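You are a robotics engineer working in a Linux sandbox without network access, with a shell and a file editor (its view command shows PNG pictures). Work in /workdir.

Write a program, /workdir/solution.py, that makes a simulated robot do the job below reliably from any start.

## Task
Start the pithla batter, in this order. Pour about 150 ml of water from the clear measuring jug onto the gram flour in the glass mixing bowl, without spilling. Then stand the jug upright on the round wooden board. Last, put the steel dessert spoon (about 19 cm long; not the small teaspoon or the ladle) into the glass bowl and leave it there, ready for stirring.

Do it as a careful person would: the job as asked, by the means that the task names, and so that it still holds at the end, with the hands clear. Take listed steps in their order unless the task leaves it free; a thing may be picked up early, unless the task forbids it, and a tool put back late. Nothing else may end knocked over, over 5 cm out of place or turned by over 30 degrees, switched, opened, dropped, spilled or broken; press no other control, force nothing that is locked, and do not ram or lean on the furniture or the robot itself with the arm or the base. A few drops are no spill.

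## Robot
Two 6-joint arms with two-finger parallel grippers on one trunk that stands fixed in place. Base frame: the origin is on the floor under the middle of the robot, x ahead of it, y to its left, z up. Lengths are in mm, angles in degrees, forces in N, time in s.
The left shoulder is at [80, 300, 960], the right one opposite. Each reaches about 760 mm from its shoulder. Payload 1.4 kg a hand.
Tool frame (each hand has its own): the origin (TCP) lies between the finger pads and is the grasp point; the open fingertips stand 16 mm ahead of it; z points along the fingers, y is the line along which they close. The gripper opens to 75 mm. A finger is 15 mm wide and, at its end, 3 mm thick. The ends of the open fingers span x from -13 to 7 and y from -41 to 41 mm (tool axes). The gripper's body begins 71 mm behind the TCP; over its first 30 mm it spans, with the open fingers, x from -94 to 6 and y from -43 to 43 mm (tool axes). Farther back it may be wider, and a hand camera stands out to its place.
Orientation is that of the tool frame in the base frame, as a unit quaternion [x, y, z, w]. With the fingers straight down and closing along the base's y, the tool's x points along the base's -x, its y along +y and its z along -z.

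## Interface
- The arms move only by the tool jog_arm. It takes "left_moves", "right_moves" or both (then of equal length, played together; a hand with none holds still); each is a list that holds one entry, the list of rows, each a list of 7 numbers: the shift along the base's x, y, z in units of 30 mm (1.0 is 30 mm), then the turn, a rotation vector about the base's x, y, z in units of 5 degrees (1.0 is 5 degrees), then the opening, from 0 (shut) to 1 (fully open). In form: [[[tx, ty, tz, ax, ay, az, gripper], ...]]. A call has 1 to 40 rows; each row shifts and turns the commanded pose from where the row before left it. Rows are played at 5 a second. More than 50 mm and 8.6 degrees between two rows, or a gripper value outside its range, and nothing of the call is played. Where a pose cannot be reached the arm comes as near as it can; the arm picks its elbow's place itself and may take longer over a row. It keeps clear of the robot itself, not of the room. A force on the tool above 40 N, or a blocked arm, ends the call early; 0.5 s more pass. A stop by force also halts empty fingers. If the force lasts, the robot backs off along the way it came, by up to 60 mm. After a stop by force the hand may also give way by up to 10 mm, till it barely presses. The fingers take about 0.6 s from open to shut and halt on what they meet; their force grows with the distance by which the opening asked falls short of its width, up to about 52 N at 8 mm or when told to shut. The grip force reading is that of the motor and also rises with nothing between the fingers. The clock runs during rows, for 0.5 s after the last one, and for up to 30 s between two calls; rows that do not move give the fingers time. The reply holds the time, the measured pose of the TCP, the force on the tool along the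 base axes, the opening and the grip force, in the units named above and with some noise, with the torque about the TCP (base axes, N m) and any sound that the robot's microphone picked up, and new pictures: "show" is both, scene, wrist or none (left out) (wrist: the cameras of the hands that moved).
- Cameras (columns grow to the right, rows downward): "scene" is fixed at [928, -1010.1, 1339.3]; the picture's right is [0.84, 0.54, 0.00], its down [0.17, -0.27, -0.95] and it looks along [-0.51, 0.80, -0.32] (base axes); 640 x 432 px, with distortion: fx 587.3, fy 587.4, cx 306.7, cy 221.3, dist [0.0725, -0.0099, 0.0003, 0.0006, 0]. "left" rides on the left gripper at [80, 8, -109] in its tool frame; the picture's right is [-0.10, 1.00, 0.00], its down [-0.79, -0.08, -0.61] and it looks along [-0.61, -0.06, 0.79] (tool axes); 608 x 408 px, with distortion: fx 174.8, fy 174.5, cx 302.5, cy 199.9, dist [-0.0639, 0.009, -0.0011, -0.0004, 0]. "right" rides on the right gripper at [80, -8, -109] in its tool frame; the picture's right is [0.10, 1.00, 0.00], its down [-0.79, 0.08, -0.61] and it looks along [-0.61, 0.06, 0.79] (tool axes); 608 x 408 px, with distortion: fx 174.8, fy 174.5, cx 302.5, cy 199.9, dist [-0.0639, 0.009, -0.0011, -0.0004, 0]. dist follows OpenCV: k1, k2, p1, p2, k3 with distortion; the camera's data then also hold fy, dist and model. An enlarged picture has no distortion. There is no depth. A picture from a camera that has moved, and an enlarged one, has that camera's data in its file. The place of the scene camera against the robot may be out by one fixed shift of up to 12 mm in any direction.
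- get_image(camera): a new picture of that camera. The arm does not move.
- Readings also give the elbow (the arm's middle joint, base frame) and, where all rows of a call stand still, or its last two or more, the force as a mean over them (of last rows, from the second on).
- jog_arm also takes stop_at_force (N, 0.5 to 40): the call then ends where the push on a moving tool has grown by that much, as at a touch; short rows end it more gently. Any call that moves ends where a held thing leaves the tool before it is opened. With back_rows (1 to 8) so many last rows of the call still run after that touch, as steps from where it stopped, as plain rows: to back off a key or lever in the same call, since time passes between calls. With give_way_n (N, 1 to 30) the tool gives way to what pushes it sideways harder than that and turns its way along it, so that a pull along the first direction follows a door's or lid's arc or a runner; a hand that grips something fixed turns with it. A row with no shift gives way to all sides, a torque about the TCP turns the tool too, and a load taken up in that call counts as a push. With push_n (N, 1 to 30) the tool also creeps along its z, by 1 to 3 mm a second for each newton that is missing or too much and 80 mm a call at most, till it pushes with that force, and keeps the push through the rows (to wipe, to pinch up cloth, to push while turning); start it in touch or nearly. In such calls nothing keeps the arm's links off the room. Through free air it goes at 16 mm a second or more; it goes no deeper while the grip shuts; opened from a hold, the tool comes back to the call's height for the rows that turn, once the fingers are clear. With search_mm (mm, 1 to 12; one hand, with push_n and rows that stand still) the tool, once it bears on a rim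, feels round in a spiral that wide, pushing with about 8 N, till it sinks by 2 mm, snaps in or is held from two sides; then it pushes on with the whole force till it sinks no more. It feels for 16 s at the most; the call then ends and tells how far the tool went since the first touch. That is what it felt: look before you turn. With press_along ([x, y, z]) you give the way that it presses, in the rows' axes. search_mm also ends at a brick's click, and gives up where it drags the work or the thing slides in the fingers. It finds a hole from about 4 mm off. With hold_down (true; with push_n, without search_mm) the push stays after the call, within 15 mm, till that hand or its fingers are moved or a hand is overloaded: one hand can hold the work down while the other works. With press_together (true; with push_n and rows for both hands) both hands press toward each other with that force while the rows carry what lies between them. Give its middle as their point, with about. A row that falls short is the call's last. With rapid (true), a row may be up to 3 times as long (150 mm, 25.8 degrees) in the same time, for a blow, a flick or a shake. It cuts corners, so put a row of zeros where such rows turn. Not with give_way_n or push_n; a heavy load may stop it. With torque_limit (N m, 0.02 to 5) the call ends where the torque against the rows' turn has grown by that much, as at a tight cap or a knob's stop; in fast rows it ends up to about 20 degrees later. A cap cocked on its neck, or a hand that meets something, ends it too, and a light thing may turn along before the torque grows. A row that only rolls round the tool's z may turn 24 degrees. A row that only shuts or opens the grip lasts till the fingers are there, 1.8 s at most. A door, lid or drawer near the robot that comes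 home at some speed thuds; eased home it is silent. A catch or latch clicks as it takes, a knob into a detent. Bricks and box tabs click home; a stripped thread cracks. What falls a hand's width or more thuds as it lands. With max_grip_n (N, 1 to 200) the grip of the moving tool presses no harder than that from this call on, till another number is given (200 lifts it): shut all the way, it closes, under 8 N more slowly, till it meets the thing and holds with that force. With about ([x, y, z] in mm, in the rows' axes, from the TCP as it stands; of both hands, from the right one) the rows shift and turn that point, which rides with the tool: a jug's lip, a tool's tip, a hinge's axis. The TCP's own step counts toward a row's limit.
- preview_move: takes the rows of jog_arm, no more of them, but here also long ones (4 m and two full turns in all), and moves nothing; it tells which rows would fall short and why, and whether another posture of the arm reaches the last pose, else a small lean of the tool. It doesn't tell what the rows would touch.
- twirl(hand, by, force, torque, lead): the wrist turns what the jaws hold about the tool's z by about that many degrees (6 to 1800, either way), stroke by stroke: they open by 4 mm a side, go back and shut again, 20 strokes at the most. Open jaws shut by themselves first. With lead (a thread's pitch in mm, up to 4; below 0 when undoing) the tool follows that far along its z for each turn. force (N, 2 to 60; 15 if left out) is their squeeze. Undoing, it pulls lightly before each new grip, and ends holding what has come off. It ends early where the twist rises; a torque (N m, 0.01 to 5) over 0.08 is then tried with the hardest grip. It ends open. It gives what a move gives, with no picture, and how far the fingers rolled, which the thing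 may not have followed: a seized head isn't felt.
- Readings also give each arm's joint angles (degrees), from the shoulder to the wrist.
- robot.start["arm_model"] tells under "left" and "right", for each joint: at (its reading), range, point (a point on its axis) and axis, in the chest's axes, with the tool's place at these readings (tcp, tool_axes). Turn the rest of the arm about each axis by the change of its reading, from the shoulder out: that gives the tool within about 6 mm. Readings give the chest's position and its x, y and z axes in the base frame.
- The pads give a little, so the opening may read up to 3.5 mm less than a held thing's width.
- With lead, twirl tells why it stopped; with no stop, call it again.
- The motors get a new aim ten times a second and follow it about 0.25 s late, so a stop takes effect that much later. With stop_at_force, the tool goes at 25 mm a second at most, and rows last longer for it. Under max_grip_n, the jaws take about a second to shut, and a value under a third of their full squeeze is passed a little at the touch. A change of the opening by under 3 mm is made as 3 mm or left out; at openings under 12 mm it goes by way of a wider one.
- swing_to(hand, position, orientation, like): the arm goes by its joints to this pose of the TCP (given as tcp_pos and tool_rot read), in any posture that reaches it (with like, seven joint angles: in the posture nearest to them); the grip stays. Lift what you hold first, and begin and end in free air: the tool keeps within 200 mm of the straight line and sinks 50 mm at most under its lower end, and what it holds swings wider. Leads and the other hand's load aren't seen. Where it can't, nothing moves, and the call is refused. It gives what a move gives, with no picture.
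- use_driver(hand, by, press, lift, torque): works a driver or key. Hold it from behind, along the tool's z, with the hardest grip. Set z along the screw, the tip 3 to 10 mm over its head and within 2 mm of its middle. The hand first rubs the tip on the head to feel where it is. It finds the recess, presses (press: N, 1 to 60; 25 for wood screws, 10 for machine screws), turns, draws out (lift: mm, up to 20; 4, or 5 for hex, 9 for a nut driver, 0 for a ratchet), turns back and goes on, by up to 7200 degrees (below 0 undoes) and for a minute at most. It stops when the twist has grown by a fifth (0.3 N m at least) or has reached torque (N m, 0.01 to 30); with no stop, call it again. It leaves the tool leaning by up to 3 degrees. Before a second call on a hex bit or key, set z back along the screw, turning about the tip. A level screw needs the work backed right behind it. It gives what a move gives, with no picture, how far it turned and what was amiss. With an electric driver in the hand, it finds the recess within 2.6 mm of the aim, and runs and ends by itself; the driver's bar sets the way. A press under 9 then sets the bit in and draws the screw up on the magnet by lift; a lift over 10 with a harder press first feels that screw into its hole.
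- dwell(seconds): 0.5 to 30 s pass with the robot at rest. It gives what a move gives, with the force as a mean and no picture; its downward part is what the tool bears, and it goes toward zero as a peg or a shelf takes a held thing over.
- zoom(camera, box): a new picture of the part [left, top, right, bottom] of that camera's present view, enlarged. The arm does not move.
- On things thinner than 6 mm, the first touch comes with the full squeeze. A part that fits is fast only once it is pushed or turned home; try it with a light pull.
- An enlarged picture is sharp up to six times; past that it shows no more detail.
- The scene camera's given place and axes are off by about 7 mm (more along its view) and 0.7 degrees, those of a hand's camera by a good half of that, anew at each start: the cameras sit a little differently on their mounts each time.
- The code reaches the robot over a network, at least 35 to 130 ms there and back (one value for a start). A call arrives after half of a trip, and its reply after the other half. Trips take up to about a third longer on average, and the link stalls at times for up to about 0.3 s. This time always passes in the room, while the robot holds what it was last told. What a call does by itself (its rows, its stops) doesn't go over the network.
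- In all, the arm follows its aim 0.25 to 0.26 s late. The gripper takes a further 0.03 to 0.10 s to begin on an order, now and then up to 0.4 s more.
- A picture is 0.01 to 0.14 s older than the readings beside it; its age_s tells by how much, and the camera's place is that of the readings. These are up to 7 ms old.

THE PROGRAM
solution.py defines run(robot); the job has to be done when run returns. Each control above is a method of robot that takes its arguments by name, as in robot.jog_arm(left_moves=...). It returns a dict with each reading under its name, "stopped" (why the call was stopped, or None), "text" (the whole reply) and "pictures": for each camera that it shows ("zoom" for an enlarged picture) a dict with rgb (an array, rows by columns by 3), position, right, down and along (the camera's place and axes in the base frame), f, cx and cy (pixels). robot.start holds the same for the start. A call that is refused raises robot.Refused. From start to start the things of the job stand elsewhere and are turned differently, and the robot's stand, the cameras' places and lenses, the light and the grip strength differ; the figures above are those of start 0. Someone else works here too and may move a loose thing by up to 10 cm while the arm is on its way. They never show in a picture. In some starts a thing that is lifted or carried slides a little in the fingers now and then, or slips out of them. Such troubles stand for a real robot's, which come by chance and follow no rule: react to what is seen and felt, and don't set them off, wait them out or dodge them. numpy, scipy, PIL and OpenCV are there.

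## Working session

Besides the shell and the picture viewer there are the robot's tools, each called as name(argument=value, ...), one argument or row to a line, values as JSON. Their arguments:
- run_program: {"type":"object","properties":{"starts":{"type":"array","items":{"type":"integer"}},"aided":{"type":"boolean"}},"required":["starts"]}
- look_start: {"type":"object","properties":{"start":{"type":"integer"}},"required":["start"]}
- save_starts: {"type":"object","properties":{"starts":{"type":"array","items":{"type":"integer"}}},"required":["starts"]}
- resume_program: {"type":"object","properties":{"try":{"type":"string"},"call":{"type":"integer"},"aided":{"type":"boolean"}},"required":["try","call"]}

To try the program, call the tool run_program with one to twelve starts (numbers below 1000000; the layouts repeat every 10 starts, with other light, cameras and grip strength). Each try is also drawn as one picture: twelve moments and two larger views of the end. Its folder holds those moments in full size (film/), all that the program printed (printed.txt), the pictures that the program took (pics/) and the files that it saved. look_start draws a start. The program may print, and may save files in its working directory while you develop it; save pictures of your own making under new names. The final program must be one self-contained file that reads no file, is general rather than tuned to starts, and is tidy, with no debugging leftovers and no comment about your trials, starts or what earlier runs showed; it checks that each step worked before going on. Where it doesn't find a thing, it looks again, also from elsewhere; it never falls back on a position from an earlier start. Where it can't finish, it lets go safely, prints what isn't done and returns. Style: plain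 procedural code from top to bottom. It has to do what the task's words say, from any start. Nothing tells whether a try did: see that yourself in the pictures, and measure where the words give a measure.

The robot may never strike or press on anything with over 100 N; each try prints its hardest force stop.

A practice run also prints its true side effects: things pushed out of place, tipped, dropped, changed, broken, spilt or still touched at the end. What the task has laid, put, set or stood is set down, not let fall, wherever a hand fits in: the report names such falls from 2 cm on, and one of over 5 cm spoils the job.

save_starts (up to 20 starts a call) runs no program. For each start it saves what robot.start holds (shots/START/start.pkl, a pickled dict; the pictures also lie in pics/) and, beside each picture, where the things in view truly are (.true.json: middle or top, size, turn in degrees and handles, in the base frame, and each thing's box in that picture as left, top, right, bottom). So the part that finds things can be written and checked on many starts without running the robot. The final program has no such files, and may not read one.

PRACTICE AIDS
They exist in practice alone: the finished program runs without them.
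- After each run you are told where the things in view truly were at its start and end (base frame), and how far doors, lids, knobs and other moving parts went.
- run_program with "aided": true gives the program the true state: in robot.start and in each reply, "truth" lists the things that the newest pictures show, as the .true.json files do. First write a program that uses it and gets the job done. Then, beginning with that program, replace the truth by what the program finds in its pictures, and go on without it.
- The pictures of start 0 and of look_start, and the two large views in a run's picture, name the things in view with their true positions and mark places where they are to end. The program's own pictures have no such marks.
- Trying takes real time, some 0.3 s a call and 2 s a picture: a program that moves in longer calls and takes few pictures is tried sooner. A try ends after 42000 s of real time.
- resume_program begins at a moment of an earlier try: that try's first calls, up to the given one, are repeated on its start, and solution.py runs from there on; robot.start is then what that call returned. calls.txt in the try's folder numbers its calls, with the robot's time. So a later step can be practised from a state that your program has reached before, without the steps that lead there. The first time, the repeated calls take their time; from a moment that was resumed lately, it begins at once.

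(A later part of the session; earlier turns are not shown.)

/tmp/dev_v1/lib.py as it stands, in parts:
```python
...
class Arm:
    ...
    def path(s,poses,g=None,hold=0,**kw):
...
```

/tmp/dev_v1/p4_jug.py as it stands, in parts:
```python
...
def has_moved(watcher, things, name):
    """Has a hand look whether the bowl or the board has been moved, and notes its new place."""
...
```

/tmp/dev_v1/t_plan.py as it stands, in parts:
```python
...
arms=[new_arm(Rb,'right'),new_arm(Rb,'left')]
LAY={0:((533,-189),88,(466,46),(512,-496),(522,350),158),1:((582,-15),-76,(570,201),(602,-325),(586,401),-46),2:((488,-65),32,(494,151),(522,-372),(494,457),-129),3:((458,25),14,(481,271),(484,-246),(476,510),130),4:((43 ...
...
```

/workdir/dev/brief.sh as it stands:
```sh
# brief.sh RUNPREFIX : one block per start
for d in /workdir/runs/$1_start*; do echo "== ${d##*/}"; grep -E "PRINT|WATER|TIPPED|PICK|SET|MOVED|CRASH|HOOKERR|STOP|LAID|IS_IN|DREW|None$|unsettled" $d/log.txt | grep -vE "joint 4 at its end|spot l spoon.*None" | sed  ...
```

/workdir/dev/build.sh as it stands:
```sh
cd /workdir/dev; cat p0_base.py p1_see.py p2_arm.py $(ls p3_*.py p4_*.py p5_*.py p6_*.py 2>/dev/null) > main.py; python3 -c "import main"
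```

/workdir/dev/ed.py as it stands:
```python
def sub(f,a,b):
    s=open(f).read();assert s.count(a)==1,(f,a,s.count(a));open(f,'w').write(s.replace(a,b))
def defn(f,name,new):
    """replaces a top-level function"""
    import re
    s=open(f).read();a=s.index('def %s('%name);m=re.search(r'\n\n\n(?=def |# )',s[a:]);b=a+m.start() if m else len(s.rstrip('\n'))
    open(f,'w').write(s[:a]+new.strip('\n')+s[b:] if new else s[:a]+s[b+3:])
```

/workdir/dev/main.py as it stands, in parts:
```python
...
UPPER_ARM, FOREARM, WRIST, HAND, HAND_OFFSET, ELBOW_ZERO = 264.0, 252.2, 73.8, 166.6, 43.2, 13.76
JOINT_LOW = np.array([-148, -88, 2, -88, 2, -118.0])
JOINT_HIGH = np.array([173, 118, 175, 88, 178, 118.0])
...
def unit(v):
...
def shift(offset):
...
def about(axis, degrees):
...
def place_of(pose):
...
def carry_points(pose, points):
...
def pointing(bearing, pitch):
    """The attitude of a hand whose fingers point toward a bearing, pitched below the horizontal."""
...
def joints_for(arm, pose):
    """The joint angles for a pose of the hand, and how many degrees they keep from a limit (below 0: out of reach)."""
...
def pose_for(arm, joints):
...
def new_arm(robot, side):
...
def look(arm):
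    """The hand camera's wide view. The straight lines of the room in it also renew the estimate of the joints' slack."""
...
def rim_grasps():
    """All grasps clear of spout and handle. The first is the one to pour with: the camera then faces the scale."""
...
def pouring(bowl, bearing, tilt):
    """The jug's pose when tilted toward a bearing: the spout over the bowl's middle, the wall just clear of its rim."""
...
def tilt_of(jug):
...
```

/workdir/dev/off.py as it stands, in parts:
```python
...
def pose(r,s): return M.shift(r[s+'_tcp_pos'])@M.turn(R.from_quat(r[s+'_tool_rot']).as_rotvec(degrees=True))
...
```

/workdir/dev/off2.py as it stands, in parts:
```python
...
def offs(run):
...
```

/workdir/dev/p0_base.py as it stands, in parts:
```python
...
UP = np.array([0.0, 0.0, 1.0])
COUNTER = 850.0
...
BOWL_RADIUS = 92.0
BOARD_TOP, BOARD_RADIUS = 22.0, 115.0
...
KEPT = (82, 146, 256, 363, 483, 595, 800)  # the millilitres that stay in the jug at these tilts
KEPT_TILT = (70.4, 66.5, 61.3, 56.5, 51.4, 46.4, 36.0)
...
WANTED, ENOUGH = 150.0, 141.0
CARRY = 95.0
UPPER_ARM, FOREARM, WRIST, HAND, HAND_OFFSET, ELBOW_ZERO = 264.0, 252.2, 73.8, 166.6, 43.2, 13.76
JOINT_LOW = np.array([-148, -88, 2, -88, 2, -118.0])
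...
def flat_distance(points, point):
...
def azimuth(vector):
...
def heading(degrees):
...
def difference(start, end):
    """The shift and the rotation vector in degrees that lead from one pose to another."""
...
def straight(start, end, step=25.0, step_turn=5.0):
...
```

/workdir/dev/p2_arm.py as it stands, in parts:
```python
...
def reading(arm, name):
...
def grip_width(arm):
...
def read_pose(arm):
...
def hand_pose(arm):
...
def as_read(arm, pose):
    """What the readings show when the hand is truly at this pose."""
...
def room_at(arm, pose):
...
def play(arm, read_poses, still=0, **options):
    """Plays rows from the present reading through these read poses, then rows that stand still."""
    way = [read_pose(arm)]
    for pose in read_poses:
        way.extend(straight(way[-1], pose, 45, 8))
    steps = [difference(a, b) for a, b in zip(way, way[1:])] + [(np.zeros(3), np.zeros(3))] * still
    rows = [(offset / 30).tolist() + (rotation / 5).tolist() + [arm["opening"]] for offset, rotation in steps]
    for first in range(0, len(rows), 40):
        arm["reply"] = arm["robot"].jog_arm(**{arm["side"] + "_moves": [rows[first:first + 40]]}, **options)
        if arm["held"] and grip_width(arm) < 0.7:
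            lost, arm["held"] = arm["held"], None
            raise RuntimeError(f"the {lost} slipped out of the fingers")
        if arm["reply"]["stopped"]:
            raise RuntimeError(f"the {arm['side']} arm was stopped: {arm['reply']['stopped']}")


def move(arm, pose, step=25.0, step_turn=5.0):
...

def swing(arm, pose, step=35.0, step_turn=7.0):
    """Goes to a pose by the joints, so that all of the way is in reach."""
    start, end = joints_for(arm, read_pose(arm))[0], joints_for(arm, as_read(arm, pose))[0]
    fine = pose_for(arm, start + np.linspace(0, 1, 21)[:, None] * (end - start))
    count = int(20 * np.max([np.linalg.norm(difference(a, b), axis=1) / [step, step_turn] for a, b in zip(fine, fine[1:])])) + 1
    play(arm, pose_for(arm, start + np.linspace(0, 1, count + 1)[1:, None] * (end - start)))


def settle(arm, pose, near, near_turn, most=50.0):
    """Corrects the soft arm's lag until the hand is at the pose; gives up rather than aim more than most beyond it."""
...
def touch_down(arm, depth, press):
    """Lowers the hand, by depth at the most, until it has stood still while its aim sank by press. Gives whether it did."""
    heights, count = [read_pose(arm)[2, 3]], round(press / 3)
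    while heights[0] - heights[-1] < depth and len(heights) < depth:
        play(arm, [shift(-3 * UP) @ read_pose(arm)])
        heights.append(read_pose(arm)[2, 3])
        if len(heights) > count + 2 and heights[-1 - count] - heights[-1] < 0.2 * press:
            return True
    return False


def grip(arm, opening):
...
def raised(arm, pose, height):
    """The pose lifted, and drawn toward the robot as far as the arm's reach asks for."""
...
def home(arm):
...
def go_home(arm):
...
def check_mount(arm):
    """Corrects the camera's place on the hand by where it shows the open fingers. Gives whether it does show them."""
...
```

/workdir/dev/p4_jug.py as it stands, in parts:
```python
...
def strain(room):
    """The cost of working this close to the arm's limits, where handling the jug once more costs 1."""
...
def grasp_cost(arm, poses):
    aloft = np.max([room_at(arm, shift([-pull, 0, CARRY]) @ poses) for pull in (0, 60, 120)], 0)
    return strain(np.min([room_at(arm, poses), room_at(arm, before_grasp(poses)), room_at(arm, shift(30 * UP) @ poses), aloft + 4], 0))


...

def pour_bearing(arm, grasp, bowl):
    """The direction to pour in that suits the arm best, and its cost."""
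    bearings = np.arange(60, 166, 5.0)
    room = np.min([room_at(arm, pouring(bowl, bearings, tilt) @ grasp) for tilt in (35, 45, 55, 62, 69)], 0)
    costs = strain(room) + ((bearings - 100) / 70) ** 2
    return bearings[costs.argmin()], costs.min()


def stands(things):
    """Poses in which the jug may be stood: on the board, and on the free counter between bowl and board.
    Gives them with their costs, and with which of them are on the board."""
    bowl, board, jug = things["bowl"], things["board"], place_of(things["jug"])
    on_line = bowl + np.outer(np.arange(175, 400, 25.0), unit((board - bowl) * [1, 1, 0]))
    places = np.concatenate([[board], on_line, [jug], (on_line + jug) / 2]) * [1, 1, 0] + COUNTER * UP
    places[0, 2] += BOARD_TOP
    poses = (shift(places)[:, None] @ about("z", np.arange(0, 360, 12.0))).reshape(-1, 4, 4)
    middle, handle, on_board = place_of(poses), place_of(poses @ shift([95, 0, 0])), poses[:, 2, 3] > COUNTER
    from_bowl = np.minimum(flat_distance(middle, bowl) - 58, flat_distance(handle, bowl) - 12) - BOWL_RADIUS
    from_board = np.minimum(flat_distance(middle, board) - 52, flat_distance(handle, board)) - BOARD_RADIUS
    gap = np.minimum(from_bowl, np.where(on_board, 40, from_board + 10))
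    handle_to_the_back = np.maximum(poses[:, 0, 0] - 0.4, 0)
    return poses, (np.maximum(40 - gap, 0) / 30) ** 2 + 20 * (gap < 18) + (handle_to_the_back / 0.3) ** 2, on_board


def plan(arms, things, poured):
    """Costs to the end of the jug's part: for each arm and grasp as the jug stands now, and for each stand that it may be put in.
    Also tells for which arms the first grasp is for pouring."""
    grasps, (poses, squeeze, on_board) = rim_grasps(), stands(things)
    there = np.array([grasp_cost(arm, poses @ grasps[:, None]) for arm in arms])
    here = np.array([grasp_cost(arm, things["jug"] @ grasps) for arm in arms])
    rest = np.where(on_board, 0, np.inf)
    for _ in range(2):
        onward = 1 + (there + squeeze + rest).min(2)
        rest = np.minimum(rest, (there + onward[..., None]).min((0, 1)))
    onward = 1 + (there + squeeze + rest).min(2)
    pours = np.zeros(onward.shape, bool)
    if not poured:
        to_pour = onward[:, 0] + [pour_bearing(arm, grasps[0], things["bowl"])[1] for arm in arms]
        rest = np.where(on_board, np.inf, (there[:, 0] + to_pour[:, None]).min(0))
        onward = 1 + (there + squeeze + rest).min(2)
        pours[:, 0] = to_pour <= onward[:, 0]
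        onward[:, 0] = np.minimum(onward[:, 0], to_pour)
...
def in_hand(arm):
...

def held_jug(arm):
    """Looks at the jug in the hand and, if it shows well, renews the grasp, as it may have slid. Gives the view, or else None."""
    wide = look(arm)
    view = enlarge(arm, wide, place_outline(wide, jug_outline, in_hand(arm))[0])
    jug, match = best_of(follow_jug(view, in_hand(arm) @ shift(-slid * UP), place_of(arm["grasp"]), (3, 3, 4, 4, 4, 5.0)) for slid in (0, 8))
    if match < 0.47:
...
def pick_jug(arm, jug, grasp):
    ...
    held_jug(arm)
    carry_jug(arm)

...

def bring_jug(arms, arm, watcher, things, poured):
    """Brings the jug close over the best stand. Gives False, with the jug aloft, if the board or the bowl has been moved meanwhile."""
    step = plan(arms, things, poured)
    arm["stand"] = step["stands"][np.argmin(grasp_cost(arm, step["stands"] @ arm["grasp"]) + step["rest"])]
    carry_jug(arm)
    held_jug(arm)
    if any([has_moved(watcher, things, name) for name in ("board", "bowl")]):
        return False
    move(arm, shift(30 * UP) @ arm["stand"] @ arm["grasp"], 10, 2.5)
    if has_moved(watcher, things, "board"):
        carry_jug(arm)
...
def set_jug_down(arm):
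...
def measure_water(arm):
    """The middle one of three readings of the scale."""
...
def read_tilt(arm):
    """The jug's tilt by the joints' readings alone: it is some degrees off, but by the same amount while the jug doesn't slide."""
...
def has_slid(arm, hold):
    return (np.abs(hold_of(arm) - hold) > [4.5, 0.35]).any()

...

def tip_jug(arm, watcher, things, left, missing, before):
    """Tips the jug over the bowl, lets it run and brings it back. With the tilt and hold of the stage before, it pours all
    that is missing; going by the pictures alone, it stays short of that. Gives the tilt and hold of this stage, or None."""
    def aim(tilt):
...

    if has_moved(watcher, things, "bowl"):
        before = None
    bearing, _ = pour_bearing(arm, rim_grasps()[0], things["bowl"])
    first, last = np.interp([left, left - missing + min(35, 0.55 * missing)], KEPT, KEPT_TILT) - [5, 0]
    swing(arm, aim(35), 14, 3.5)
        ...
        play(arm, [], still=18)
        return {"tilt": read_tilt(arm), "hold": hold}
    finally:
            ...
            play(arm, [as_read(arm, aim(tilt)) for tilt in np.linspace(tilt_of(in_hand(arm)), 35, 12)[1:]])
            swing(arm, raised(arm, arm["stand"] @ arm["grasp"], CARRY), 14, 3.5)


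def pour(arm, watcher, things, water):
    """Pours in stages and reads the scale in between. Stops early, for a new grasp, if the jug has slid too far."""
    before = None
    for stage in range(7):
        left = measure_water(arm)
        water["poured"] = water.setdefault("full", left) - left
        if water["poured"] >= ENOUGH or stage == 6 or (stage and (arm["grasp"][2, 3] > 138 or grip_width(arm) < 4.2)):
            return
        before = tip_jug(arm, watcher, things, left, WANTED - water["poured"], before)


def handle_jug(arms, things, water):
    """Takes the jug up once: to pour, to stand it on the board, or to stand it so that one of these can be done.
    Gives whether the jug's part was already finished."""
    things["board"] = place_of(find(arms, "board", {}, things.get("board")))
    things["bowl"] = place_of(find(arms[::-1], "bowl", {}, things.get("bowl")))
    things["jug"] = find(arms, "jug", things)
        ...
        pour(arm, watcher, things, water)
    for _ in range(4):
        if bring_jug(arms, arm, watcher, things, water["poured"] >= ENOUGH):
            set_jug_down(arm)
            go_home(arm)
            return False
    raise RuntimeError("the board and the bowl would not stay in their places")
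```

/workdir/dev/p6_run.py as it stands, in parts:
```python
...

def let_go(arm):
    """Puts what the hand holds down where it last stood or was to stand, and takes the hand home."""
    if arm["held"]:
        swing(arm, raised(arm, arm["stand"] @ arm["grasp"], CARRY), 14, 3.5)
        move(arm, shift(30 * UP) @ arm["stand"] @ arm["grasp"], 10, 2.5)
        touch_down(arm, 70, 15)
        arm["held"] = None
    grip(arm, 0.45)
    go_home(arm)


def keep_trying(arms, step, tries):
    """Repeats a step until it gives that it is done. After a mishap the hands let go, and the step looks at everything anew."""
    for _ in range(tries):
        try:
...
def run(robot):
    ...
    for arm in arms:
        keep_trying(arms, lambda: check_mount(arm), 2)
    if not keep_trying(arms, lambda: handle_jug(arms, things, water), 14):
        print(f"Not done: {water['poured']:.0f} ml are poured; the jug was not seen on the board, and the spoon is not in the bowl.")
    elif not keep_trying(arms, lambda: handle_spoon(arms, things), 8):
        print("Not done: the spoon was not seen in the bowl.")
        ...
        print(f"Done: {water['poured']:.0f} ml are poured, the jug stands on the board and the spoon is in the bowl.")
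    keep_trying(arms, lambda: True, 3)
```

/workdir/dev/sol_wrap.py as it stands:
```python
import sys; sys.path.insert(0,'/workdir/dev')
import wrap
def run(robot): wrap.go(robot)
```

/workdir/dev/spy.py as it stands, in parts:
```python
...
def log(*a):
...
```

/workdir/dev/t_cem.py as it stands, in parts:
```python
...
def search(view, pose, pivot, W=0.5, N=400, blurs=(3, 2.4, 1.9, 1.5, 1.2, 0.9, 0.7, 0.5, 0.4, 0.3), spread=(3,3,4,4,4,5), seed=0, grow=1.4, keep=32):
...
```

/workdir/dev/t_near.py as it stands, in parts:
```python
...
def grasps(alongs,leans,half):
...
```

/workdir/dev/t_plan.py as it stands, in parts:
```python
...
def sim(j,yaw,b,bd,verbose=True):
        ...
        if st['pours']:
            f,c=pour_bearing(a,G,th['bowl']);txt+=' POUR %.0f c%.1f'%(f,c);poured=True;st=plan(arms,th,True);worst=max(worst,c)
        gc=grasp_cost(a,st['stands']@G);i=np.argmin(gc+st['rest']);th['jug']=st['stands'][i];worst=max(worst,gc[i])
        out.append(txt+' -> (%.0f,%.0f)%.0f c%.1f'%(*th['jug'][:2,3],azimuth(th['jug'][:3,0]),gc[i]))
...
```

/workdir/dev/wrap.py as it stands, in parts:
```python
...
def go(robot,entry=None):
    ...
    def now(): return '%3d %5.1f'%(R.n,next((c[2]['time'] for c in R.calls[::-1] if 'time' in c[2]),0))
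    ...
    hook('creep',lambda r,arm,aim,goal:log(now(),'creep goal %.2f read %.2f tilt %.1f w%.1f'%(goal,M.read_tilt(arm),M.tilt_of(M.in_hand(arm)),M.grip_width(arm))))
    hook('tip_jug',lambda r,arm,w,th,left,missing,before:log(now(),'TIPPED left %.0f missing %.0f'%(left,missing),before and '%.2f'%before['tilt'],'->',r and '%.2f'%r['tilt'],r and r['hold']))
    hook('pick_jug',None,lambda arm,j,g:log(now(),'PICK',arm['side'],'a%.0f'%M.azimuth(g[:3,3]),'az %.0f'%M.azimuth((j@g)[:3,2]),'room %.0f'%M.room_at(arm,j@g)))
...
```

```bash
cd /workdir && grep -H "MOVED" runs/*/log.txt | grep -v "MOVED spoon" | cut -c6-130 | head -30; ls runs | wc -l; grep -H "slipped out" runs/*/log.txt | cut -c6-120
```

```text
012_start6/log.txt: 24  31.5 MOVED jug [601.0, -129.0, 922.0] [615.0, -128.0, 924.0]
013_start4/log.txt:300 366.4 MOVED bowl [439.0, 106.0, 894.0] [434.0, 116.0, 892.0]
013_start6/log.txt: 22  28.0 MOVED jug [601.0, -129.0, 922.0] [616.0, -129.0, 923.0]
013_start6/log.txt: 73  83.7 MOVED jug [596.0, -154.0, 922.0] [605.0, -156.0, 923.0]
017_start30/log.txt: 88  97.6 MOVED jug [499.0, -305.0, 924.0] [528.0, -324.0, 922.0]
017_start35/log.txt:220 243.4 MOVED jug [510.0, 61.0, 928.0] [464.0, 78.0, 929.0]
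017_start35/log.txt:223 243.4 MOVED jug [480.0, 28.0, 927.0] [482.0, 69.0, 929.0]
017_start35/log.txt:224 248.4 MOVED jug [482.0, 69.0, 929.0] [514.0, 16.0, 928.0]
017_start35/log.txt:226 248.4 MOVED jug [543.0, 67.0, 925.0] [485.0, 39.0, 923.0]
73
012_start6/log.txt:205 255.5 PRINT Trying again, because the spoon slipped out of the fingers.
013_start2/log.txt: 82  93.2 PRINT Trying again, because the jug slipped out of the fingers.
015_start18/log.txt:124 127.2 PRINT Trying again, because the spoon slipped out of the fingers.
015_start18/log.txt:170 176.4 PRINT Trying again, because the spoon slipped out of the fingers.
017_start30/log.txt: 87  97.6 PRINT Trying again, because the jug slipped out of the fingers.
017_start30/log.txt:361 406.3 PRINT Trying again, because the spoon slipped out of the fingers.
017_start34/log.txt:224 255.9 PRINT Trying again, because the jug slipped out of the fingers.
017_start35/log.txt:212 235.7 PRINT Trying again, because the jug slipped out of the fingers.
017_start39/log.txt:276 316.2 PRINT Trying again, because the spoon slipped out of the fingers.
```

```bash
cd /workdir && cat > dev/t_lag.py <<'EOF'
import sys,numpy as np
sys.path.insert(0,'/workdir/dev')
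import main as M
from t_plan import LAY,arms
from off2 import offs
import glob,re
G=M.rim_grasps()[0]
def levers(arm,P,com):
    q,room=M.joints_for(arm,P);loc=np.linalg.inv(P)@np.append(com,1)
    return np.array([((M.pose_for(arm,q+0.1*np.eye(6)[j])@loc)[2]-com[2])/np.radians(0.1) for j in range(6)])
X=[]
for run in sorted(glob.glob('/workdir/runs/01[1237]_start*')):
    w=re.search(r'WATER (\d+)',open(run+'/log.txt').read())
    if not w or run[-6:] in('tart36','tart58'): continue
    O=[x for x in offs(run) if x[7]>0];k=max(O,key=lambda x:np.linalg.norm(x[3]))
    from off import pose
    arm=arms[k[1]=='left'];P=pose(k[4],k[1]);J=P@np.linalg.inv(G);L=levers(arm,P,M.carry_points(J,[-8,0,50]))
    X.append([int(w[1]),np.linalg.norm(k[3]),*(-L[1:4]),k[6][0][4]]);print(run[-11:],k[1][0],np.round(X[-1],1),'tilt %.0f'%M.tilt_of(J))
X=np.array(X)
for m0 in (150,250,400):
  for cols in ([4],[2,4]):
    A=X[:,cols]*(X[:,:1]+m0)/1e3/100;c=np.linalg.lstsq(A,X[:,1],rcond=None)[0];print(m0,cols,c,np.std(A@c-X[:,1]))
EOF
cd dev; python3 t_lag.py
```

```text
/011_start0 r [333.    8.8 519.3 434.3 184.4 141. ] tilt 40
/011_start2 r [366.   10.1 598.7 411.  166.2 134. ] tilt 31
/011_start3 l [401.   13.5 468.4 495.4 263.2  72.1] tilt 50
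/012_start1 l [321.   11.  553.6 475.5 226.2  61. ] tilt 42
/012_start4 r [428.   12.8 582.4 467.7 216.5 126.8] tilt 37
/012_start5 l [401.   12.3 446.8 471.3 222.5  66.7] tilt 38
/012_start6 r [325.   10.1 543.2 415.2 176.8 116.1] tilt 5
/012_start8 r [379.   13.1 548.8 483.9 236.3 108.4] tilt 41
/012_start9 r [320.    9.9 421.4 388.5 141.  113.6] tilt 5
/013_start1 l [311.   12.2 571.8 488.9 252.9  69. ] tilt 51
/013_start2 r [373.    9.9 417.9 389.3 139.  106.2] tilt 6
/013_start4 l [430.   13.7 293.3 269.4  18.   81. ] tilt 46
/013_start5 l [408.   13.4 466.5 494.8 258.2  85.3] tilt 47
/013_start6 r [328.   10.6 544.9 411.7 174.2 119.2] tilt 5
017_start30 r [313.   11.7 586.7 486.5 238.1 116.5] tilt 38
017_start31 l [368.   12.  575.1 498.  264.7  71.4] tilt 50
017_start32 r [423.   11.1 601.  418.8 171.9 131.4] tilt 30
017_start33 l [368.   13.8 487.9 503.6 275.1  81.4] tilt 51
017_start34 r [303.   10.8 593.  476.3 227.9 125.4] tilt 39
017_start35 l [393.   13.1 459.  486.4 247.6  75.5] tilt 46
017_start39 r [353.    9.3 409.3 390.2 138.6  94.7] tilt 5
150 [4] [10.4] 2.951337882494573
150 [2, 4] [3.4 2.5] 2.1135150081847986
250 [4] [8.7] 2.940688502428303
250 [2, 4] [2.8 2.2] 2.133614540049021
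400 [4] [7.] 2.935653267223374
400 [2, 4] [2.2 1.8] 2.163317464436557
```

```bash
cd /workdir/dev && cat > t_lag2.py <<'EOF'
import sys,numpy as np
from main import *
from t_plan import LAY,arms
G=rim_grasps()[0]
def overhang(arm,hand,load):
    wrist=place_of(hand@shift([-HAND_OFFSET,0,-HAND]))
    return ((load-wrist)*unit((wrist-arm["shoulder"])*[1,1,0])).sum(-1)
for k,a in ((8,0),(4,0),(6,0),(2,0),(1,1),(3,1),(5,1)):
    arm=arms[a];bowl=np.array([*LAY[k][2],850.])
    for b in (range(120,151,10) if a==0 else range(90,131,10)):
        s=''
        for t in (35,45,55,62,69):
            q,room=joints_for(arm,pouring(bowl,b,t)@G);m=np.minimum(q-JOINT_LOW,JOINT_HIGH-q);m[2]=min(m[2],(q[2]-ELBOW_ZERO)/2)
            s+=' %3.0f(j%d %4.0f)'%(room,m.argmin(),q[m.argmin()])
        J=pouring(bowl,b,52);print(k,arm['side'][0],b,s,'over %.0f'%overhang(arm,J@G,carry_points(J,[-8,0,50])))
EOF
python3 t_lag2.py
```

```text
8 r 120   44(j2  101)  33(j4  145)  27(j4  151)  22(j3  -66)   4(j3  -84) over 94
8 r 130   43(j2  100)  46(j4  132)  40(j4  138)  27(j3  -61)  11(j3  -77) over 133
8 r 140   41(j2   97)  49(j2  111)  43(j3  -45)  29(j3  -59)  15(j3  -73) over 166
8 r 150   39(j2   92)  48(j2  110)  44(j3  -44)  30(j3  -58)  17(j3  -71) over 190
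4 r 120   25(j4  153)  14(j4  164)   9(j4  169)   7(j3  -81) -12(j3 -100) over 29
4 r 130   34(j2   82)  26(j4  152)  21(j4  157)  21(j4  157)   6(j3  -82) over 71
4 r 140   34(j2   82)  38(j4  140)  33(j4  145)  31(j3  -57)  15(j3  -73) over 111
4 r 150   33(j2   79)  40(j2   94)  45(j2  103)  33(j3  -55)  20(j3  -68) over 147
6 r 120   11(j2   36)  18(j2   50)  18(j4  160)  19(j4  159)  21(j4  157) over 62
6 r 130   12(j2   37)  21(j2   56)  26(j2   66)  28(j2   69)  28(j2   69) over 102
6 r 140    8(j2   31)  22(j2   58)  28(j2   70)  30(j2   74)  31(j2   76) over 137
6 r 150   -3(j2   14)  22(j2   58)  29(j2   72)  32(j2   77)  33(j2   81) over 167
2 r 120   16(j2   46)  13(j4  165)   9(j4  169)  10(j4  168)   6(j3  -82) over 28
2 r 130   20(j2   53)  25(j4  153)  20(j4  158)  21(j4  157)  19(j3  -69) over 69
2 r 140   19(j2   53)  27(j2   68)  31(j2   76)  32(j4  146)  26(j3  -62) over 108
2 r 150   17(j2   48)  28(j2   69)  33(j2   80)  35(j2   84)  29(j3  -59) over 143
1 l 90   39(j2   92)  45(j4   47)  40(j4   42)  29(j3  -59)  14(j3  -74) over 131
1 l 100   38(j2   89)  45(j2  104)  45(j3  -43)  31(j3  -57)  17(j3  -71) over 164
1 l 110   35(j2   84)  45(j2  103)  45(j3  -43)  32(j3  -56)  19(j3  -69) over 189
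1 l 120   32(j2   78)  43(j2  100)  46(j3  -42)  33(j3  -55)  20(j3  -68) over 203
1 l 130   29(j2   71)  41(j2   97)  46(j3  -42)  34(j3  -54)  21(j3  -67) over 208
3 l 90   48(j4   50)  35(j4   37)  29(j4   31)  18(j3  -70)  -2(j3  -90) over 98
3 l 100   51(j2  115)  48(j2  127)  39(j2  136)  24(j3  -64)   7(j3  -81) over 139
3 l 110   49(j2  113)  48(j2  127)  38(j2  137)  27(j3  -61)  11(j3  -77) over 172
3 l 120   48(j2  109)  49(j2  126)  38(j2  137)  28(j3  -60)  14(j3  -74) over 195
3 l 130   45(j2  104)  52(j2  123)  39(j2  136)  29(j3  -59)  15(j3  -73) over 206
5 l 90   53(j2  121)  43(j4   45)  35(j2  140)  21(j3  -67)   2(j3  -86) over 120
5 l 100   52(j2  119)  43(j2  132)  33(j2  142)  26(j3  -62)   9(j3  -79) over 158
5 l 110   51(j2  116)  44(j2  131)  33(j2  142)  28(j2  147)  13(j3  -75) over 187
5 l 120   49(j2  112)  46(j2  129)  34(j2  141)  28(j2  147)  15(j3  -73) over 203
5 l 130   47(j2  107)  49(j2  126)  36(j2  139)  29(j3  -59)  15(j3  -73) over 207
```

```bash
cd /workdir/dev && python3 - <<'EOF'
from ed import *
sub('p0_base.py','CARRY = 95.0\n','LOW, ALOFT = 35.0, 95.0  # heights of the carried jug: as a rule, and to clear the bowl\n')
J='p4_jug.py'
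sub(J,'shift([-pull, 0, CARRY])','shift([-pull, 0, ALOFT])')
defn(J,'pour_bearing','''
def pour_bearing(arm, grasp, bowl, left, missing):
    """The direction to pour in, and its cost. The arm has to keep off its limits, and the weight must not hang far beyond the wrist."""
    bearings = np.arange(60, 166, 5.0)
    tilts = np.linspace(35, np.interp(left - missing, KEPT, KEPT_TILT) + 2.5, 5)
    room = np.min([room_at(arm, pouring(bowl, bearings, tilt) @ grasp) for tilt in tilts], 0)
    jugs = pouring(bowl, bearings, 52)
    wrists = place_of(jugs @ grasp @ shift([-HAND_OFFSET, 0, -HAND]))
    overhang = ((place_of(jugs @ shift([-8, 0, 50])) - wrists) * heading(azimuth(wrists - arm["shoulder"]))).sum(1)
    costs = strain(room) + (np.maximum(overhang + 0.42 * left - 305, 0) / 25) ** 2 + ((bearings - 100) / 70) ** 2
    return bearings[costs.argmin()], costs.min()


def gaps(things, jugs):
    """How far the upright jug keeps from the bowl and from the board at each of these poses."""
    bowl, board, middle, handle = things["bowl"], things["board"], place_of(jugs), place_of(jugs @ shift([95, 0, 0]))
    return (np.minimum(flat_distance(middle, bowl) - 58, flat_distance(handle, bowl) - 12) - BOWL_RADIUS,
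            np.minimum(flat_distance(middle, board) - 52, flat_distance(handle, board)) - BOARD_RADIUS)
''')
sub(J,'''    middle, handle, on_board = place_of(poses), place_of(poses @ shift([95, 0, 0])), poses[:, 2, 3] > COUNTER
    from_bowl = np.minimum(flat_distance(middle, bowl) - 58, flat_distance(handle, bowl) - 12) - BOWL_RADIUS
    from_board = np.minimum(flat_distance(middle, board) - 52, flat_distance(handle, board)) - BOARD_RADIUS
''','''    (from_bowl, from_board), on_board = gaps(things, poses), poses[:, 2, 3] > COUNTER
''')
sub(J,'''[pour_bearing(arm, grasps[0], things["bowl"])[1] for arm in arms]''','''[max(pour_bearing(arm, grasps[0], things["bowl"], full, WANTED)[1] for full in (320, 450)) for arm in arms]''')
sub(J,'''    held_jug(arm)
    carry_jug(arm)


def carry_jug''','''    held_jug(arm)


def carry_jug''')
defn(J,'carry_jug','''
def hold_jug(arm, height):
    """Brings the jug upright to a height over its stand."""
    end = raised(arm, arm["stand"] @ arm["grasp"], height)
    play(arm, as_read(arm, straight(in_hand(arm), end @ np.linalg.inv(arm["grasp"]), 14, 3.5) @ arm["grasp"]))
    settle(arm, end, 6, 2)


def low_way(things, start, end):
    """A way for the jug between two stands, just clear of counter and board, with the handle kept off what lies at the back."""
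    way = np.concatenate([[start], straight(start, end, 14, 3.5)])
    back = way[:, 0, 3] + np.maximum(107 * way[:, 0, 0], 58)
    way[:, 0, 3] -= np.maximum(back - np.linspace(back[0], back[-1], len(way)), 0)
    way[:, 2, 3] = COUNTER + LOW + np.interp(gaps(things, way)[1], (20, 70), (BOARD_TOP, 0))
    return way


def carry_jug(arm, things, stand):
    """Takes the jug over another stand: low, so that a slip does little harm, unless the bowl is in the way."""
    way = low_way(things, arm["stand"], stand)
    if gaps(things, way)[0].min() > 20 and room_at(arm, way @ arm["grasp"]).min() > 6:
        hold_jug(arm, way[0, 2, 3] - arm["stand"][2, 3])
        for leg in np.array_split(way, len(way) // 8 + 1):
            play(arm, as_read(arm, leg @ arm["grasp"]))
    else:
        hold_jug(arm, ALOFT)
        arm["stand"] = stand
        hold_jug(arm, ALOFT)
    arm["stand"] = stand
    hold_jug(arm, LOW)
''')
defn(J,'bring_jug','''
def bring_jug(arms, arm, watcher, things, poured):
    """Brings the jug over the best stand, and on to another if the board or the bowl has been moved meanwhile."""
    for legs in range(5):
        if not any([has_moved(watcher, things, name) for name in ("board", "bowl")]) and legs:
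            return
        step = plan(arms, things, poured)
        carry_jug(arm, things, step["stands"][np.argmin(grasp_cost(arm, step["stands"] @ arm["grasp"]) + step["rest"])])
    raise RuntimeError("the board and the bowl would not stay in their places")
''')
sub(J,'[4.5, 0.35]','[4.5, 0.15]')
sub(J,'''def tip_jug(arm, watcher, things, left, missing, before):
    """Tips the jug over the bowl, lets it run and brings it back. With the tilt and hold of the stage before, it pours all
    that is missing; going by the pictures alone, it stays short of that. Gives the tilt and hold of this stage, or None."""''',
'''def tip_jug(arm, watcher, things, bearing, left, missing, before):
    """Tips the jug over the bowl, lets it run and brings it back. With the tilt and hold of the stage before, it pours all
    that is missing; going by the pictures alone, it stays short of that. Gives the tilt and hold of this stage, or None."""''')
sub(J,'''    if has_moved(watcher, things, "bowl"):
        before = None
    bearing, _ = pour_bearing(arm, rim_grasps()[0], things["bowl"])
''','')
sub(J,'''return {"tilt": read_tilt(arm), "hold": hold}''','''return {"tilt": read_tilt(arm), "hold": hold}''')
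sub(J,'arm["grasp"], CARRY), 14, 3.5)','arm["grasp"], ALOFT), 14, 3.5)')
defn(J,'pour','''
def pour(arm, watcher, things, water):
    """Pours in stages and reads the scale in between. Stops early, for a new grasp, if the jug has slid too far."""
    before = None
    hold_jug(arm, ALOFT)
    for stage in range(7):
        left = measure_water(arm)
        water["poured"] = water.setdefault("full", left) - left
        if water["poured"] >= ENOUGH or stage == 6 or (stage and (arm["grasp"][2, 3] > 138 or grip_width(arm) < 4.2)):
            return
        if has_moved(watcher, things, "bowl") or not before or has_slid(arm, before["hold"]):
            before, (bearing, cost) = None, pour_bearing(arm, arm["grasp"], things["bowl"], left, WANTED - water["poured"])
            if cost > 20:
                return
        before = tip_jug(arm, watcher, things, bearing, left, WANTED - water["poured"], before)
''')
sub(J,'''    for _ in range(4):
        if bring_jug(arms, arm, watcher, things, water["poured"] >= ENOUGH):
            set_jug_down(arm)
            go_home(arm)
            return False
    raise RuntimeError("the board and the bowl would not stay in their places")''','''    bring_jug(arms, arm, watcher, things, water["poured"] >= ENOUGH)
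    set_jug_down(arm)
    go_home(arm)
    return False''')
A='p2_arm.py'
sub(A,'''    way = [read_pose(arm)]
    for pose in read_poses:''','''    if len(read_poses) and joints_for(arm, read_poses[-1])[0][2] < ELBOW_ZERO + 4:
        raise RuntimeError(f"the {arm['side']} arm could not reach so far")
    way = [read_pose(arm)]
    for pose in read_poses:''')
sub(A,'''        heights.append(read_pose(arm)[2, 3])
''','''        heights.append(read_pose(arm)[2, 3])
        if "out of reach" in arm["reply"]["text"]:
            break
''')
sub(A,'''def swing(arm, pose''','''def bend_elbow(arm):
    """Frees an arm whose elbow has gone through straight, which jogging cannot undo."""
    if reading(arm, "joint angles")[3] < ELBOW_ZERO + 4:
        pose = shift(40 * UP - 70 * heading(azimuth(place_of(read_pose(arm)) - arm["shoulder"]))) @ read_pose(arm)
        arm["reply"] = arm["robot"].swing_to(hand=arm["side"], position=place_of(pose).tolist(), like=np.insert(joints_for(arm, pose)[0], 2, 0).tolist(),
                                             orientation=Rotation.from_matrix(pose[:3, :3]).as_quat().tolist())


def swing(arm, pose''')
R='p6_run.py'
defn(R,'let_go','''
def let_go(arm):
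    """Puts what the hand holds down where it last stood or was to stand, and takes the hand home."""
    bend_elbow(arm)
    if arm["held"]:
        move(arm, raised(arm, hand_pose(arm), max(COUNTER + ALOFT - in_hand(arm)[2, 3], 0)), 14, 3.5)
        swing(arm, raised(arm, arm["stand"] @ arm["grasp"], ALOFT), 14, 3.5)
        move(arm, shift(30 * UP) @ arm["stand"] @ arm["grasp"], 10, 2.5)
        if not touch_down(arm, 70, 15):
            raise RuntimeError(f"the {arm['held']} met nothing to rest on")
        arm["held"] = None
    grip(arm, 0.45)
    go_home(arm)
''')
defn(R,'keep_trying','''
def keep_trying(arms, step, tries, mishaps):
    """Repeats a step until it gives that it is done. After a mishap the hands let go, and the step looks at everything anew."""
    for _ in range(tries):
        try:
            for arm in arms:
                if np.linalg.norm(difference(hand_pose(arm), home(arm))[0]) > 60:
                    let_go(arm)
            if step():
                return True
        except (RuntimeError, ValueError, arms[0]["robot"].Refused) as mishap:
            print(f"Mishap: {mishap}.")
            mishaps -= 1
            if not mishaps:
                break
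    return False
''')
sub(R,'check_mount(arm), 2)','check_mount(arm), 2, 2)');sub(R,'water), 14)','water), 14, 6)');sub(R,'things), 8)','things), 10, 7)');sub(R,'True, 3)','True, 3, 3)')
sub('wrap.py',"lambda r,arm,w,th,left,missing,before:log(now(),'TIPPED left %.0f missing %.0f'%(left,missing),before and '%.2f'%before['tilt'],'->',r and '%.2f'%r['tilt'],r and r['hold'])","lambda r,arm,w,th,b,left,missing,before:log(now(),'TIPPED left %.0f missing %.0f'%(left,missing),before and '%.2f'%before['tilt'],'->',r and '%.2f'%r['tilt'],'b%.0f'%b,r and r['hold'])")
sub('brief.sh','s/Trying again, because//','s/Trying again, because//; s/PRINT //')
sub('t_plan.py',"pour_bearing(a,G,th['bowl']);txt+=' POUR %.0f c%.1f'%(f,c)","pour_bearing(a,G,th['bowl'],450,150);txt+=' POUR %.0f c%.1f'%(f,c)+'/%.0f c%.1f'%pour_bearing(a,G,th['bowl'],310,150)")
sub('t_plan.py',"th['jug']=st['stands'][i];","W=low_way(th,th['jug'],st['stands'][i]);txt+=' [gap %.0f room %.0f pull %.0f]'%(gaps(th,W)[0].min(),room_at(a,W@G).min(),(np.linspace(W[0,0,3],W[-1,0,3],len(W))-W[:,0,3]).max());th['jug']=st['stands'][i];")
EOF
sh build.sh; grep -n CARRY p*.py; python3 t_plan.py
```

```text
0 r az68 c0.0 [gap 65 room 20 pull 29] -> (496,-303)-36 c0.3 | r az14 c0.0 POUR 130 c0.2/150 c0.6 [gap 200 room 36 pull 0] -> (512,-496)-120 c0.0 2s
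1 l az-26 c0.2 POUR 85 c0.0/105 c0.1 [gap 50 room 17 pull 0] -> (582,1)-108 c0.0 | r az58 c0.0 [gap 50 room 22 pull 0] -> (602,-325)180 c0.0 1s
2 r az82 c0.7 POUR 130 c0.2/130 c0.2 [gap 74 room 16 pull 25] -> (522,-372)-108 c0.0 1s
3 r az64 c0.0 [gap 102 room 29 pull 15] -> (483,-4)-72 c0.0 | l az-22 c0.0 POUR 95 c0.0/115 c0.8 [gap 50 room 30 pull 0] -> (482,71)-132 c0.0 | r az36 c0.0 [gap 50 room 29 pull 0] -> (484,-246)144 c0.0 3s
4 r az-9 c0.0 [gap 50 room 41 pull 0] -> (457,-108)-84 c0.0 | r az-34 c0.0 POUR 130 c0.2/145 c0.5 [gap 50 room 33 pull 0] -> (461,-502)-132 c0.0 2s
5 r az35 c0.0 [gap 76 room 33 pull 2] -> (473,-15)-72 c0.0 | l az-22 c0.0 POUR 90 c0.0/110 c0.9 [gap 50 room 31 pull 0] -> (469,35)-144 c0.0 | r az24 c0.0 [gap 50 room 36 pull 0] -> (503,-381)132 c0.0 3s
6 r az8 c0.0 [gap 77 room 20 pull 0] -> (586,-176)-96 c0.0 | r az-46 c0.0 POUR 125 c1.1/125 c1.1 [gap 125 room 21 pull 0] -> (599,-405)-108 c0.0 2s
8 r az42 c0.0 POUR 120 c0.1/145 c0.7 [gap 37 room 28 pull 0] -> (550,-539)-120 c0.0 1s
9 r az77 c0.0 [gap 42 room 29 pull 0] -> (443,-71)36 c0.0 | r az86 c0.4 POUR 135 c0.3/140 c0.3 [gap 91 room 22 pull 28] -> (518,-317)-108 c0.0 2s
```

```bash
cd /workdir && grep -E "see_jug|mount" runs/017_start36/log.txt | head -6; cat > solution.py <<'EOF'
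import sys; sys.path.insert(0,'/workdir/dev')
import wrap,numpy as np
def entry(robot):
    import main as M
    arm=M.new_arm(robot,'right');arm['opening']=0.0
    arm.update(held='jug',grasp=M.shift(57*M.heading(-39)+124*M.UP)@M.pointing(53,48)@M.about('z',2.5),stand=M.shift([586,-170,850])@M.about('z',-96))
    M.look(arm)
    M.let_go(arm)
def run(robot): wrap.go(robot,entry)
EOF
```

```text
  8  12.2 mount right True [ 0.   4.8 -0.2]
 10  13.4 mount left True [ 0.7  2.9 -5.2]
 19  23.6 see_jug 0.48 (608,-117,857)-157 d(-5,7)1
 23  27.5 see_jug 0.63 (612,-117,857)-157 d(-2,7)1
 68  81.6 see_jug 0.82 (586,-92,857)-87 d(-3,8)-0
 72  85.7 see_jug 0.75 (589,-96,857)-88 d(-1,4)-1
```

resume_program(
  try="017_start36",
  call=186,
  aided=true,
)

```text
start 36: the program ran to its end; ended at 252 s after 18 calls; force stops 0; side effects: none; picture: runs/020_start36/film.png
truly, at the start (base frame, mm): measuring jug middle [601.0, -129.0, 922.0], turned -158.0 degrees; glass mixing bowl middle [570.0, 99.0, 890.0], turned -21.0 degrees; round rolling board middle [599.0, -405.0, 861.0], turned 146.0 degrees; spoon middle [606.0, 358.0, 859.0], turned -26.0 degrees; big burner knob middle [756.0, -340.0, 906.0], turned to 0.0 degrees (shut 0.0, open 170.0); teaspoon middle [828.0, 234.0, 857.0], turned 88.0 degrees
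truly, at the end (base frame, mm): measuring jug middle [583.0, -191.0, 922.0], turned -98.0 degrees; glass mixing bowl middle [570.0, 99.0, 890.0], turned -21.0 degrees; round rolling board middle [599.0, -405.0, 861.0], turned 146.0 degrees; spoon middle [606.0, 358.0, 859.0], turned -26.0 degrees
truly, parts that move: big burner knob turns from 0 (shut) to 170 (open) degrees: 0 at the start, 0 to 0 on the way, 0 at the end; pot cupboard drawer slides from 0 (shut) to 575 (open) mm: 0 at the start, 0 to 0 on the way, 0 at the end
```

```bash
cd /workdir && cp dev/sol_wrap.py solution.py
python3 dev/rj.py runs/020_start36 right 1 18 | cut -c1-170 | head -8
```

```text
1 230.5 1 [0 0 0] [0 0 0] [ 527 -122 1068] [ 30  55   0   7  92 130  43] 4.4 [-2 -3 -9] ([550.0, -106.0, 994.0], 13) []
3 233.2 3 [-30   0   0] [0 0 0] [ 434 -141 1086] [ 35  21   0  60  79 130  48] 4.4 [ 1 -1 -6] ([428.0, -146.0, 967.0], 22) []
4 235.7 9 [ 80 -71 -15] [ 12  -7 -21] [ 503 -218 1077] [ 19  28   0  52  76 127  58] 4.4 [ 4  2 -1] ([541.0, -199.0, 1015.0], 4) []
5 238.1 9 [ 43   8 -71] [ 2 -2  0] [ 543 -210 1006] [ 18  31   0  64  59 125  58] 4.4 [ 6  4 -1] ([582.0, -188.0, 944.0], 2) []
6 238.9 1 [ 0  0 -3] [0 0 0] [ 543 -210 1002] [ 18  31   0  64  58 125  58] 4.4 [ 2  3 -2] ([582.0, -189.0, 940.0], 2) []
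7 239.7 1 [ 0  0 -3] [0 0 0] [ 543 -210  997] [ 18  31   0  66  58 125  58] 4.4 [ 3  1 -2] ([581.0, -189.0, 935.0], 2) []
8 240.6 1 [ 0  0 -3] [0 0 0] [ 544 -210  995] [ 18  31   0  66  57 125  58] 4.4 [ 2  1 -1] ([582.0, -189.0, 933.0], 2) []
9 241.4 1 [ 0  0 -3] [0 0 0] [ 543 -210  990] [ 18  31   0  67  56 125  58] 4.4 [6 2 0] ([581.0, -189.0, 928.0], 2) []
```

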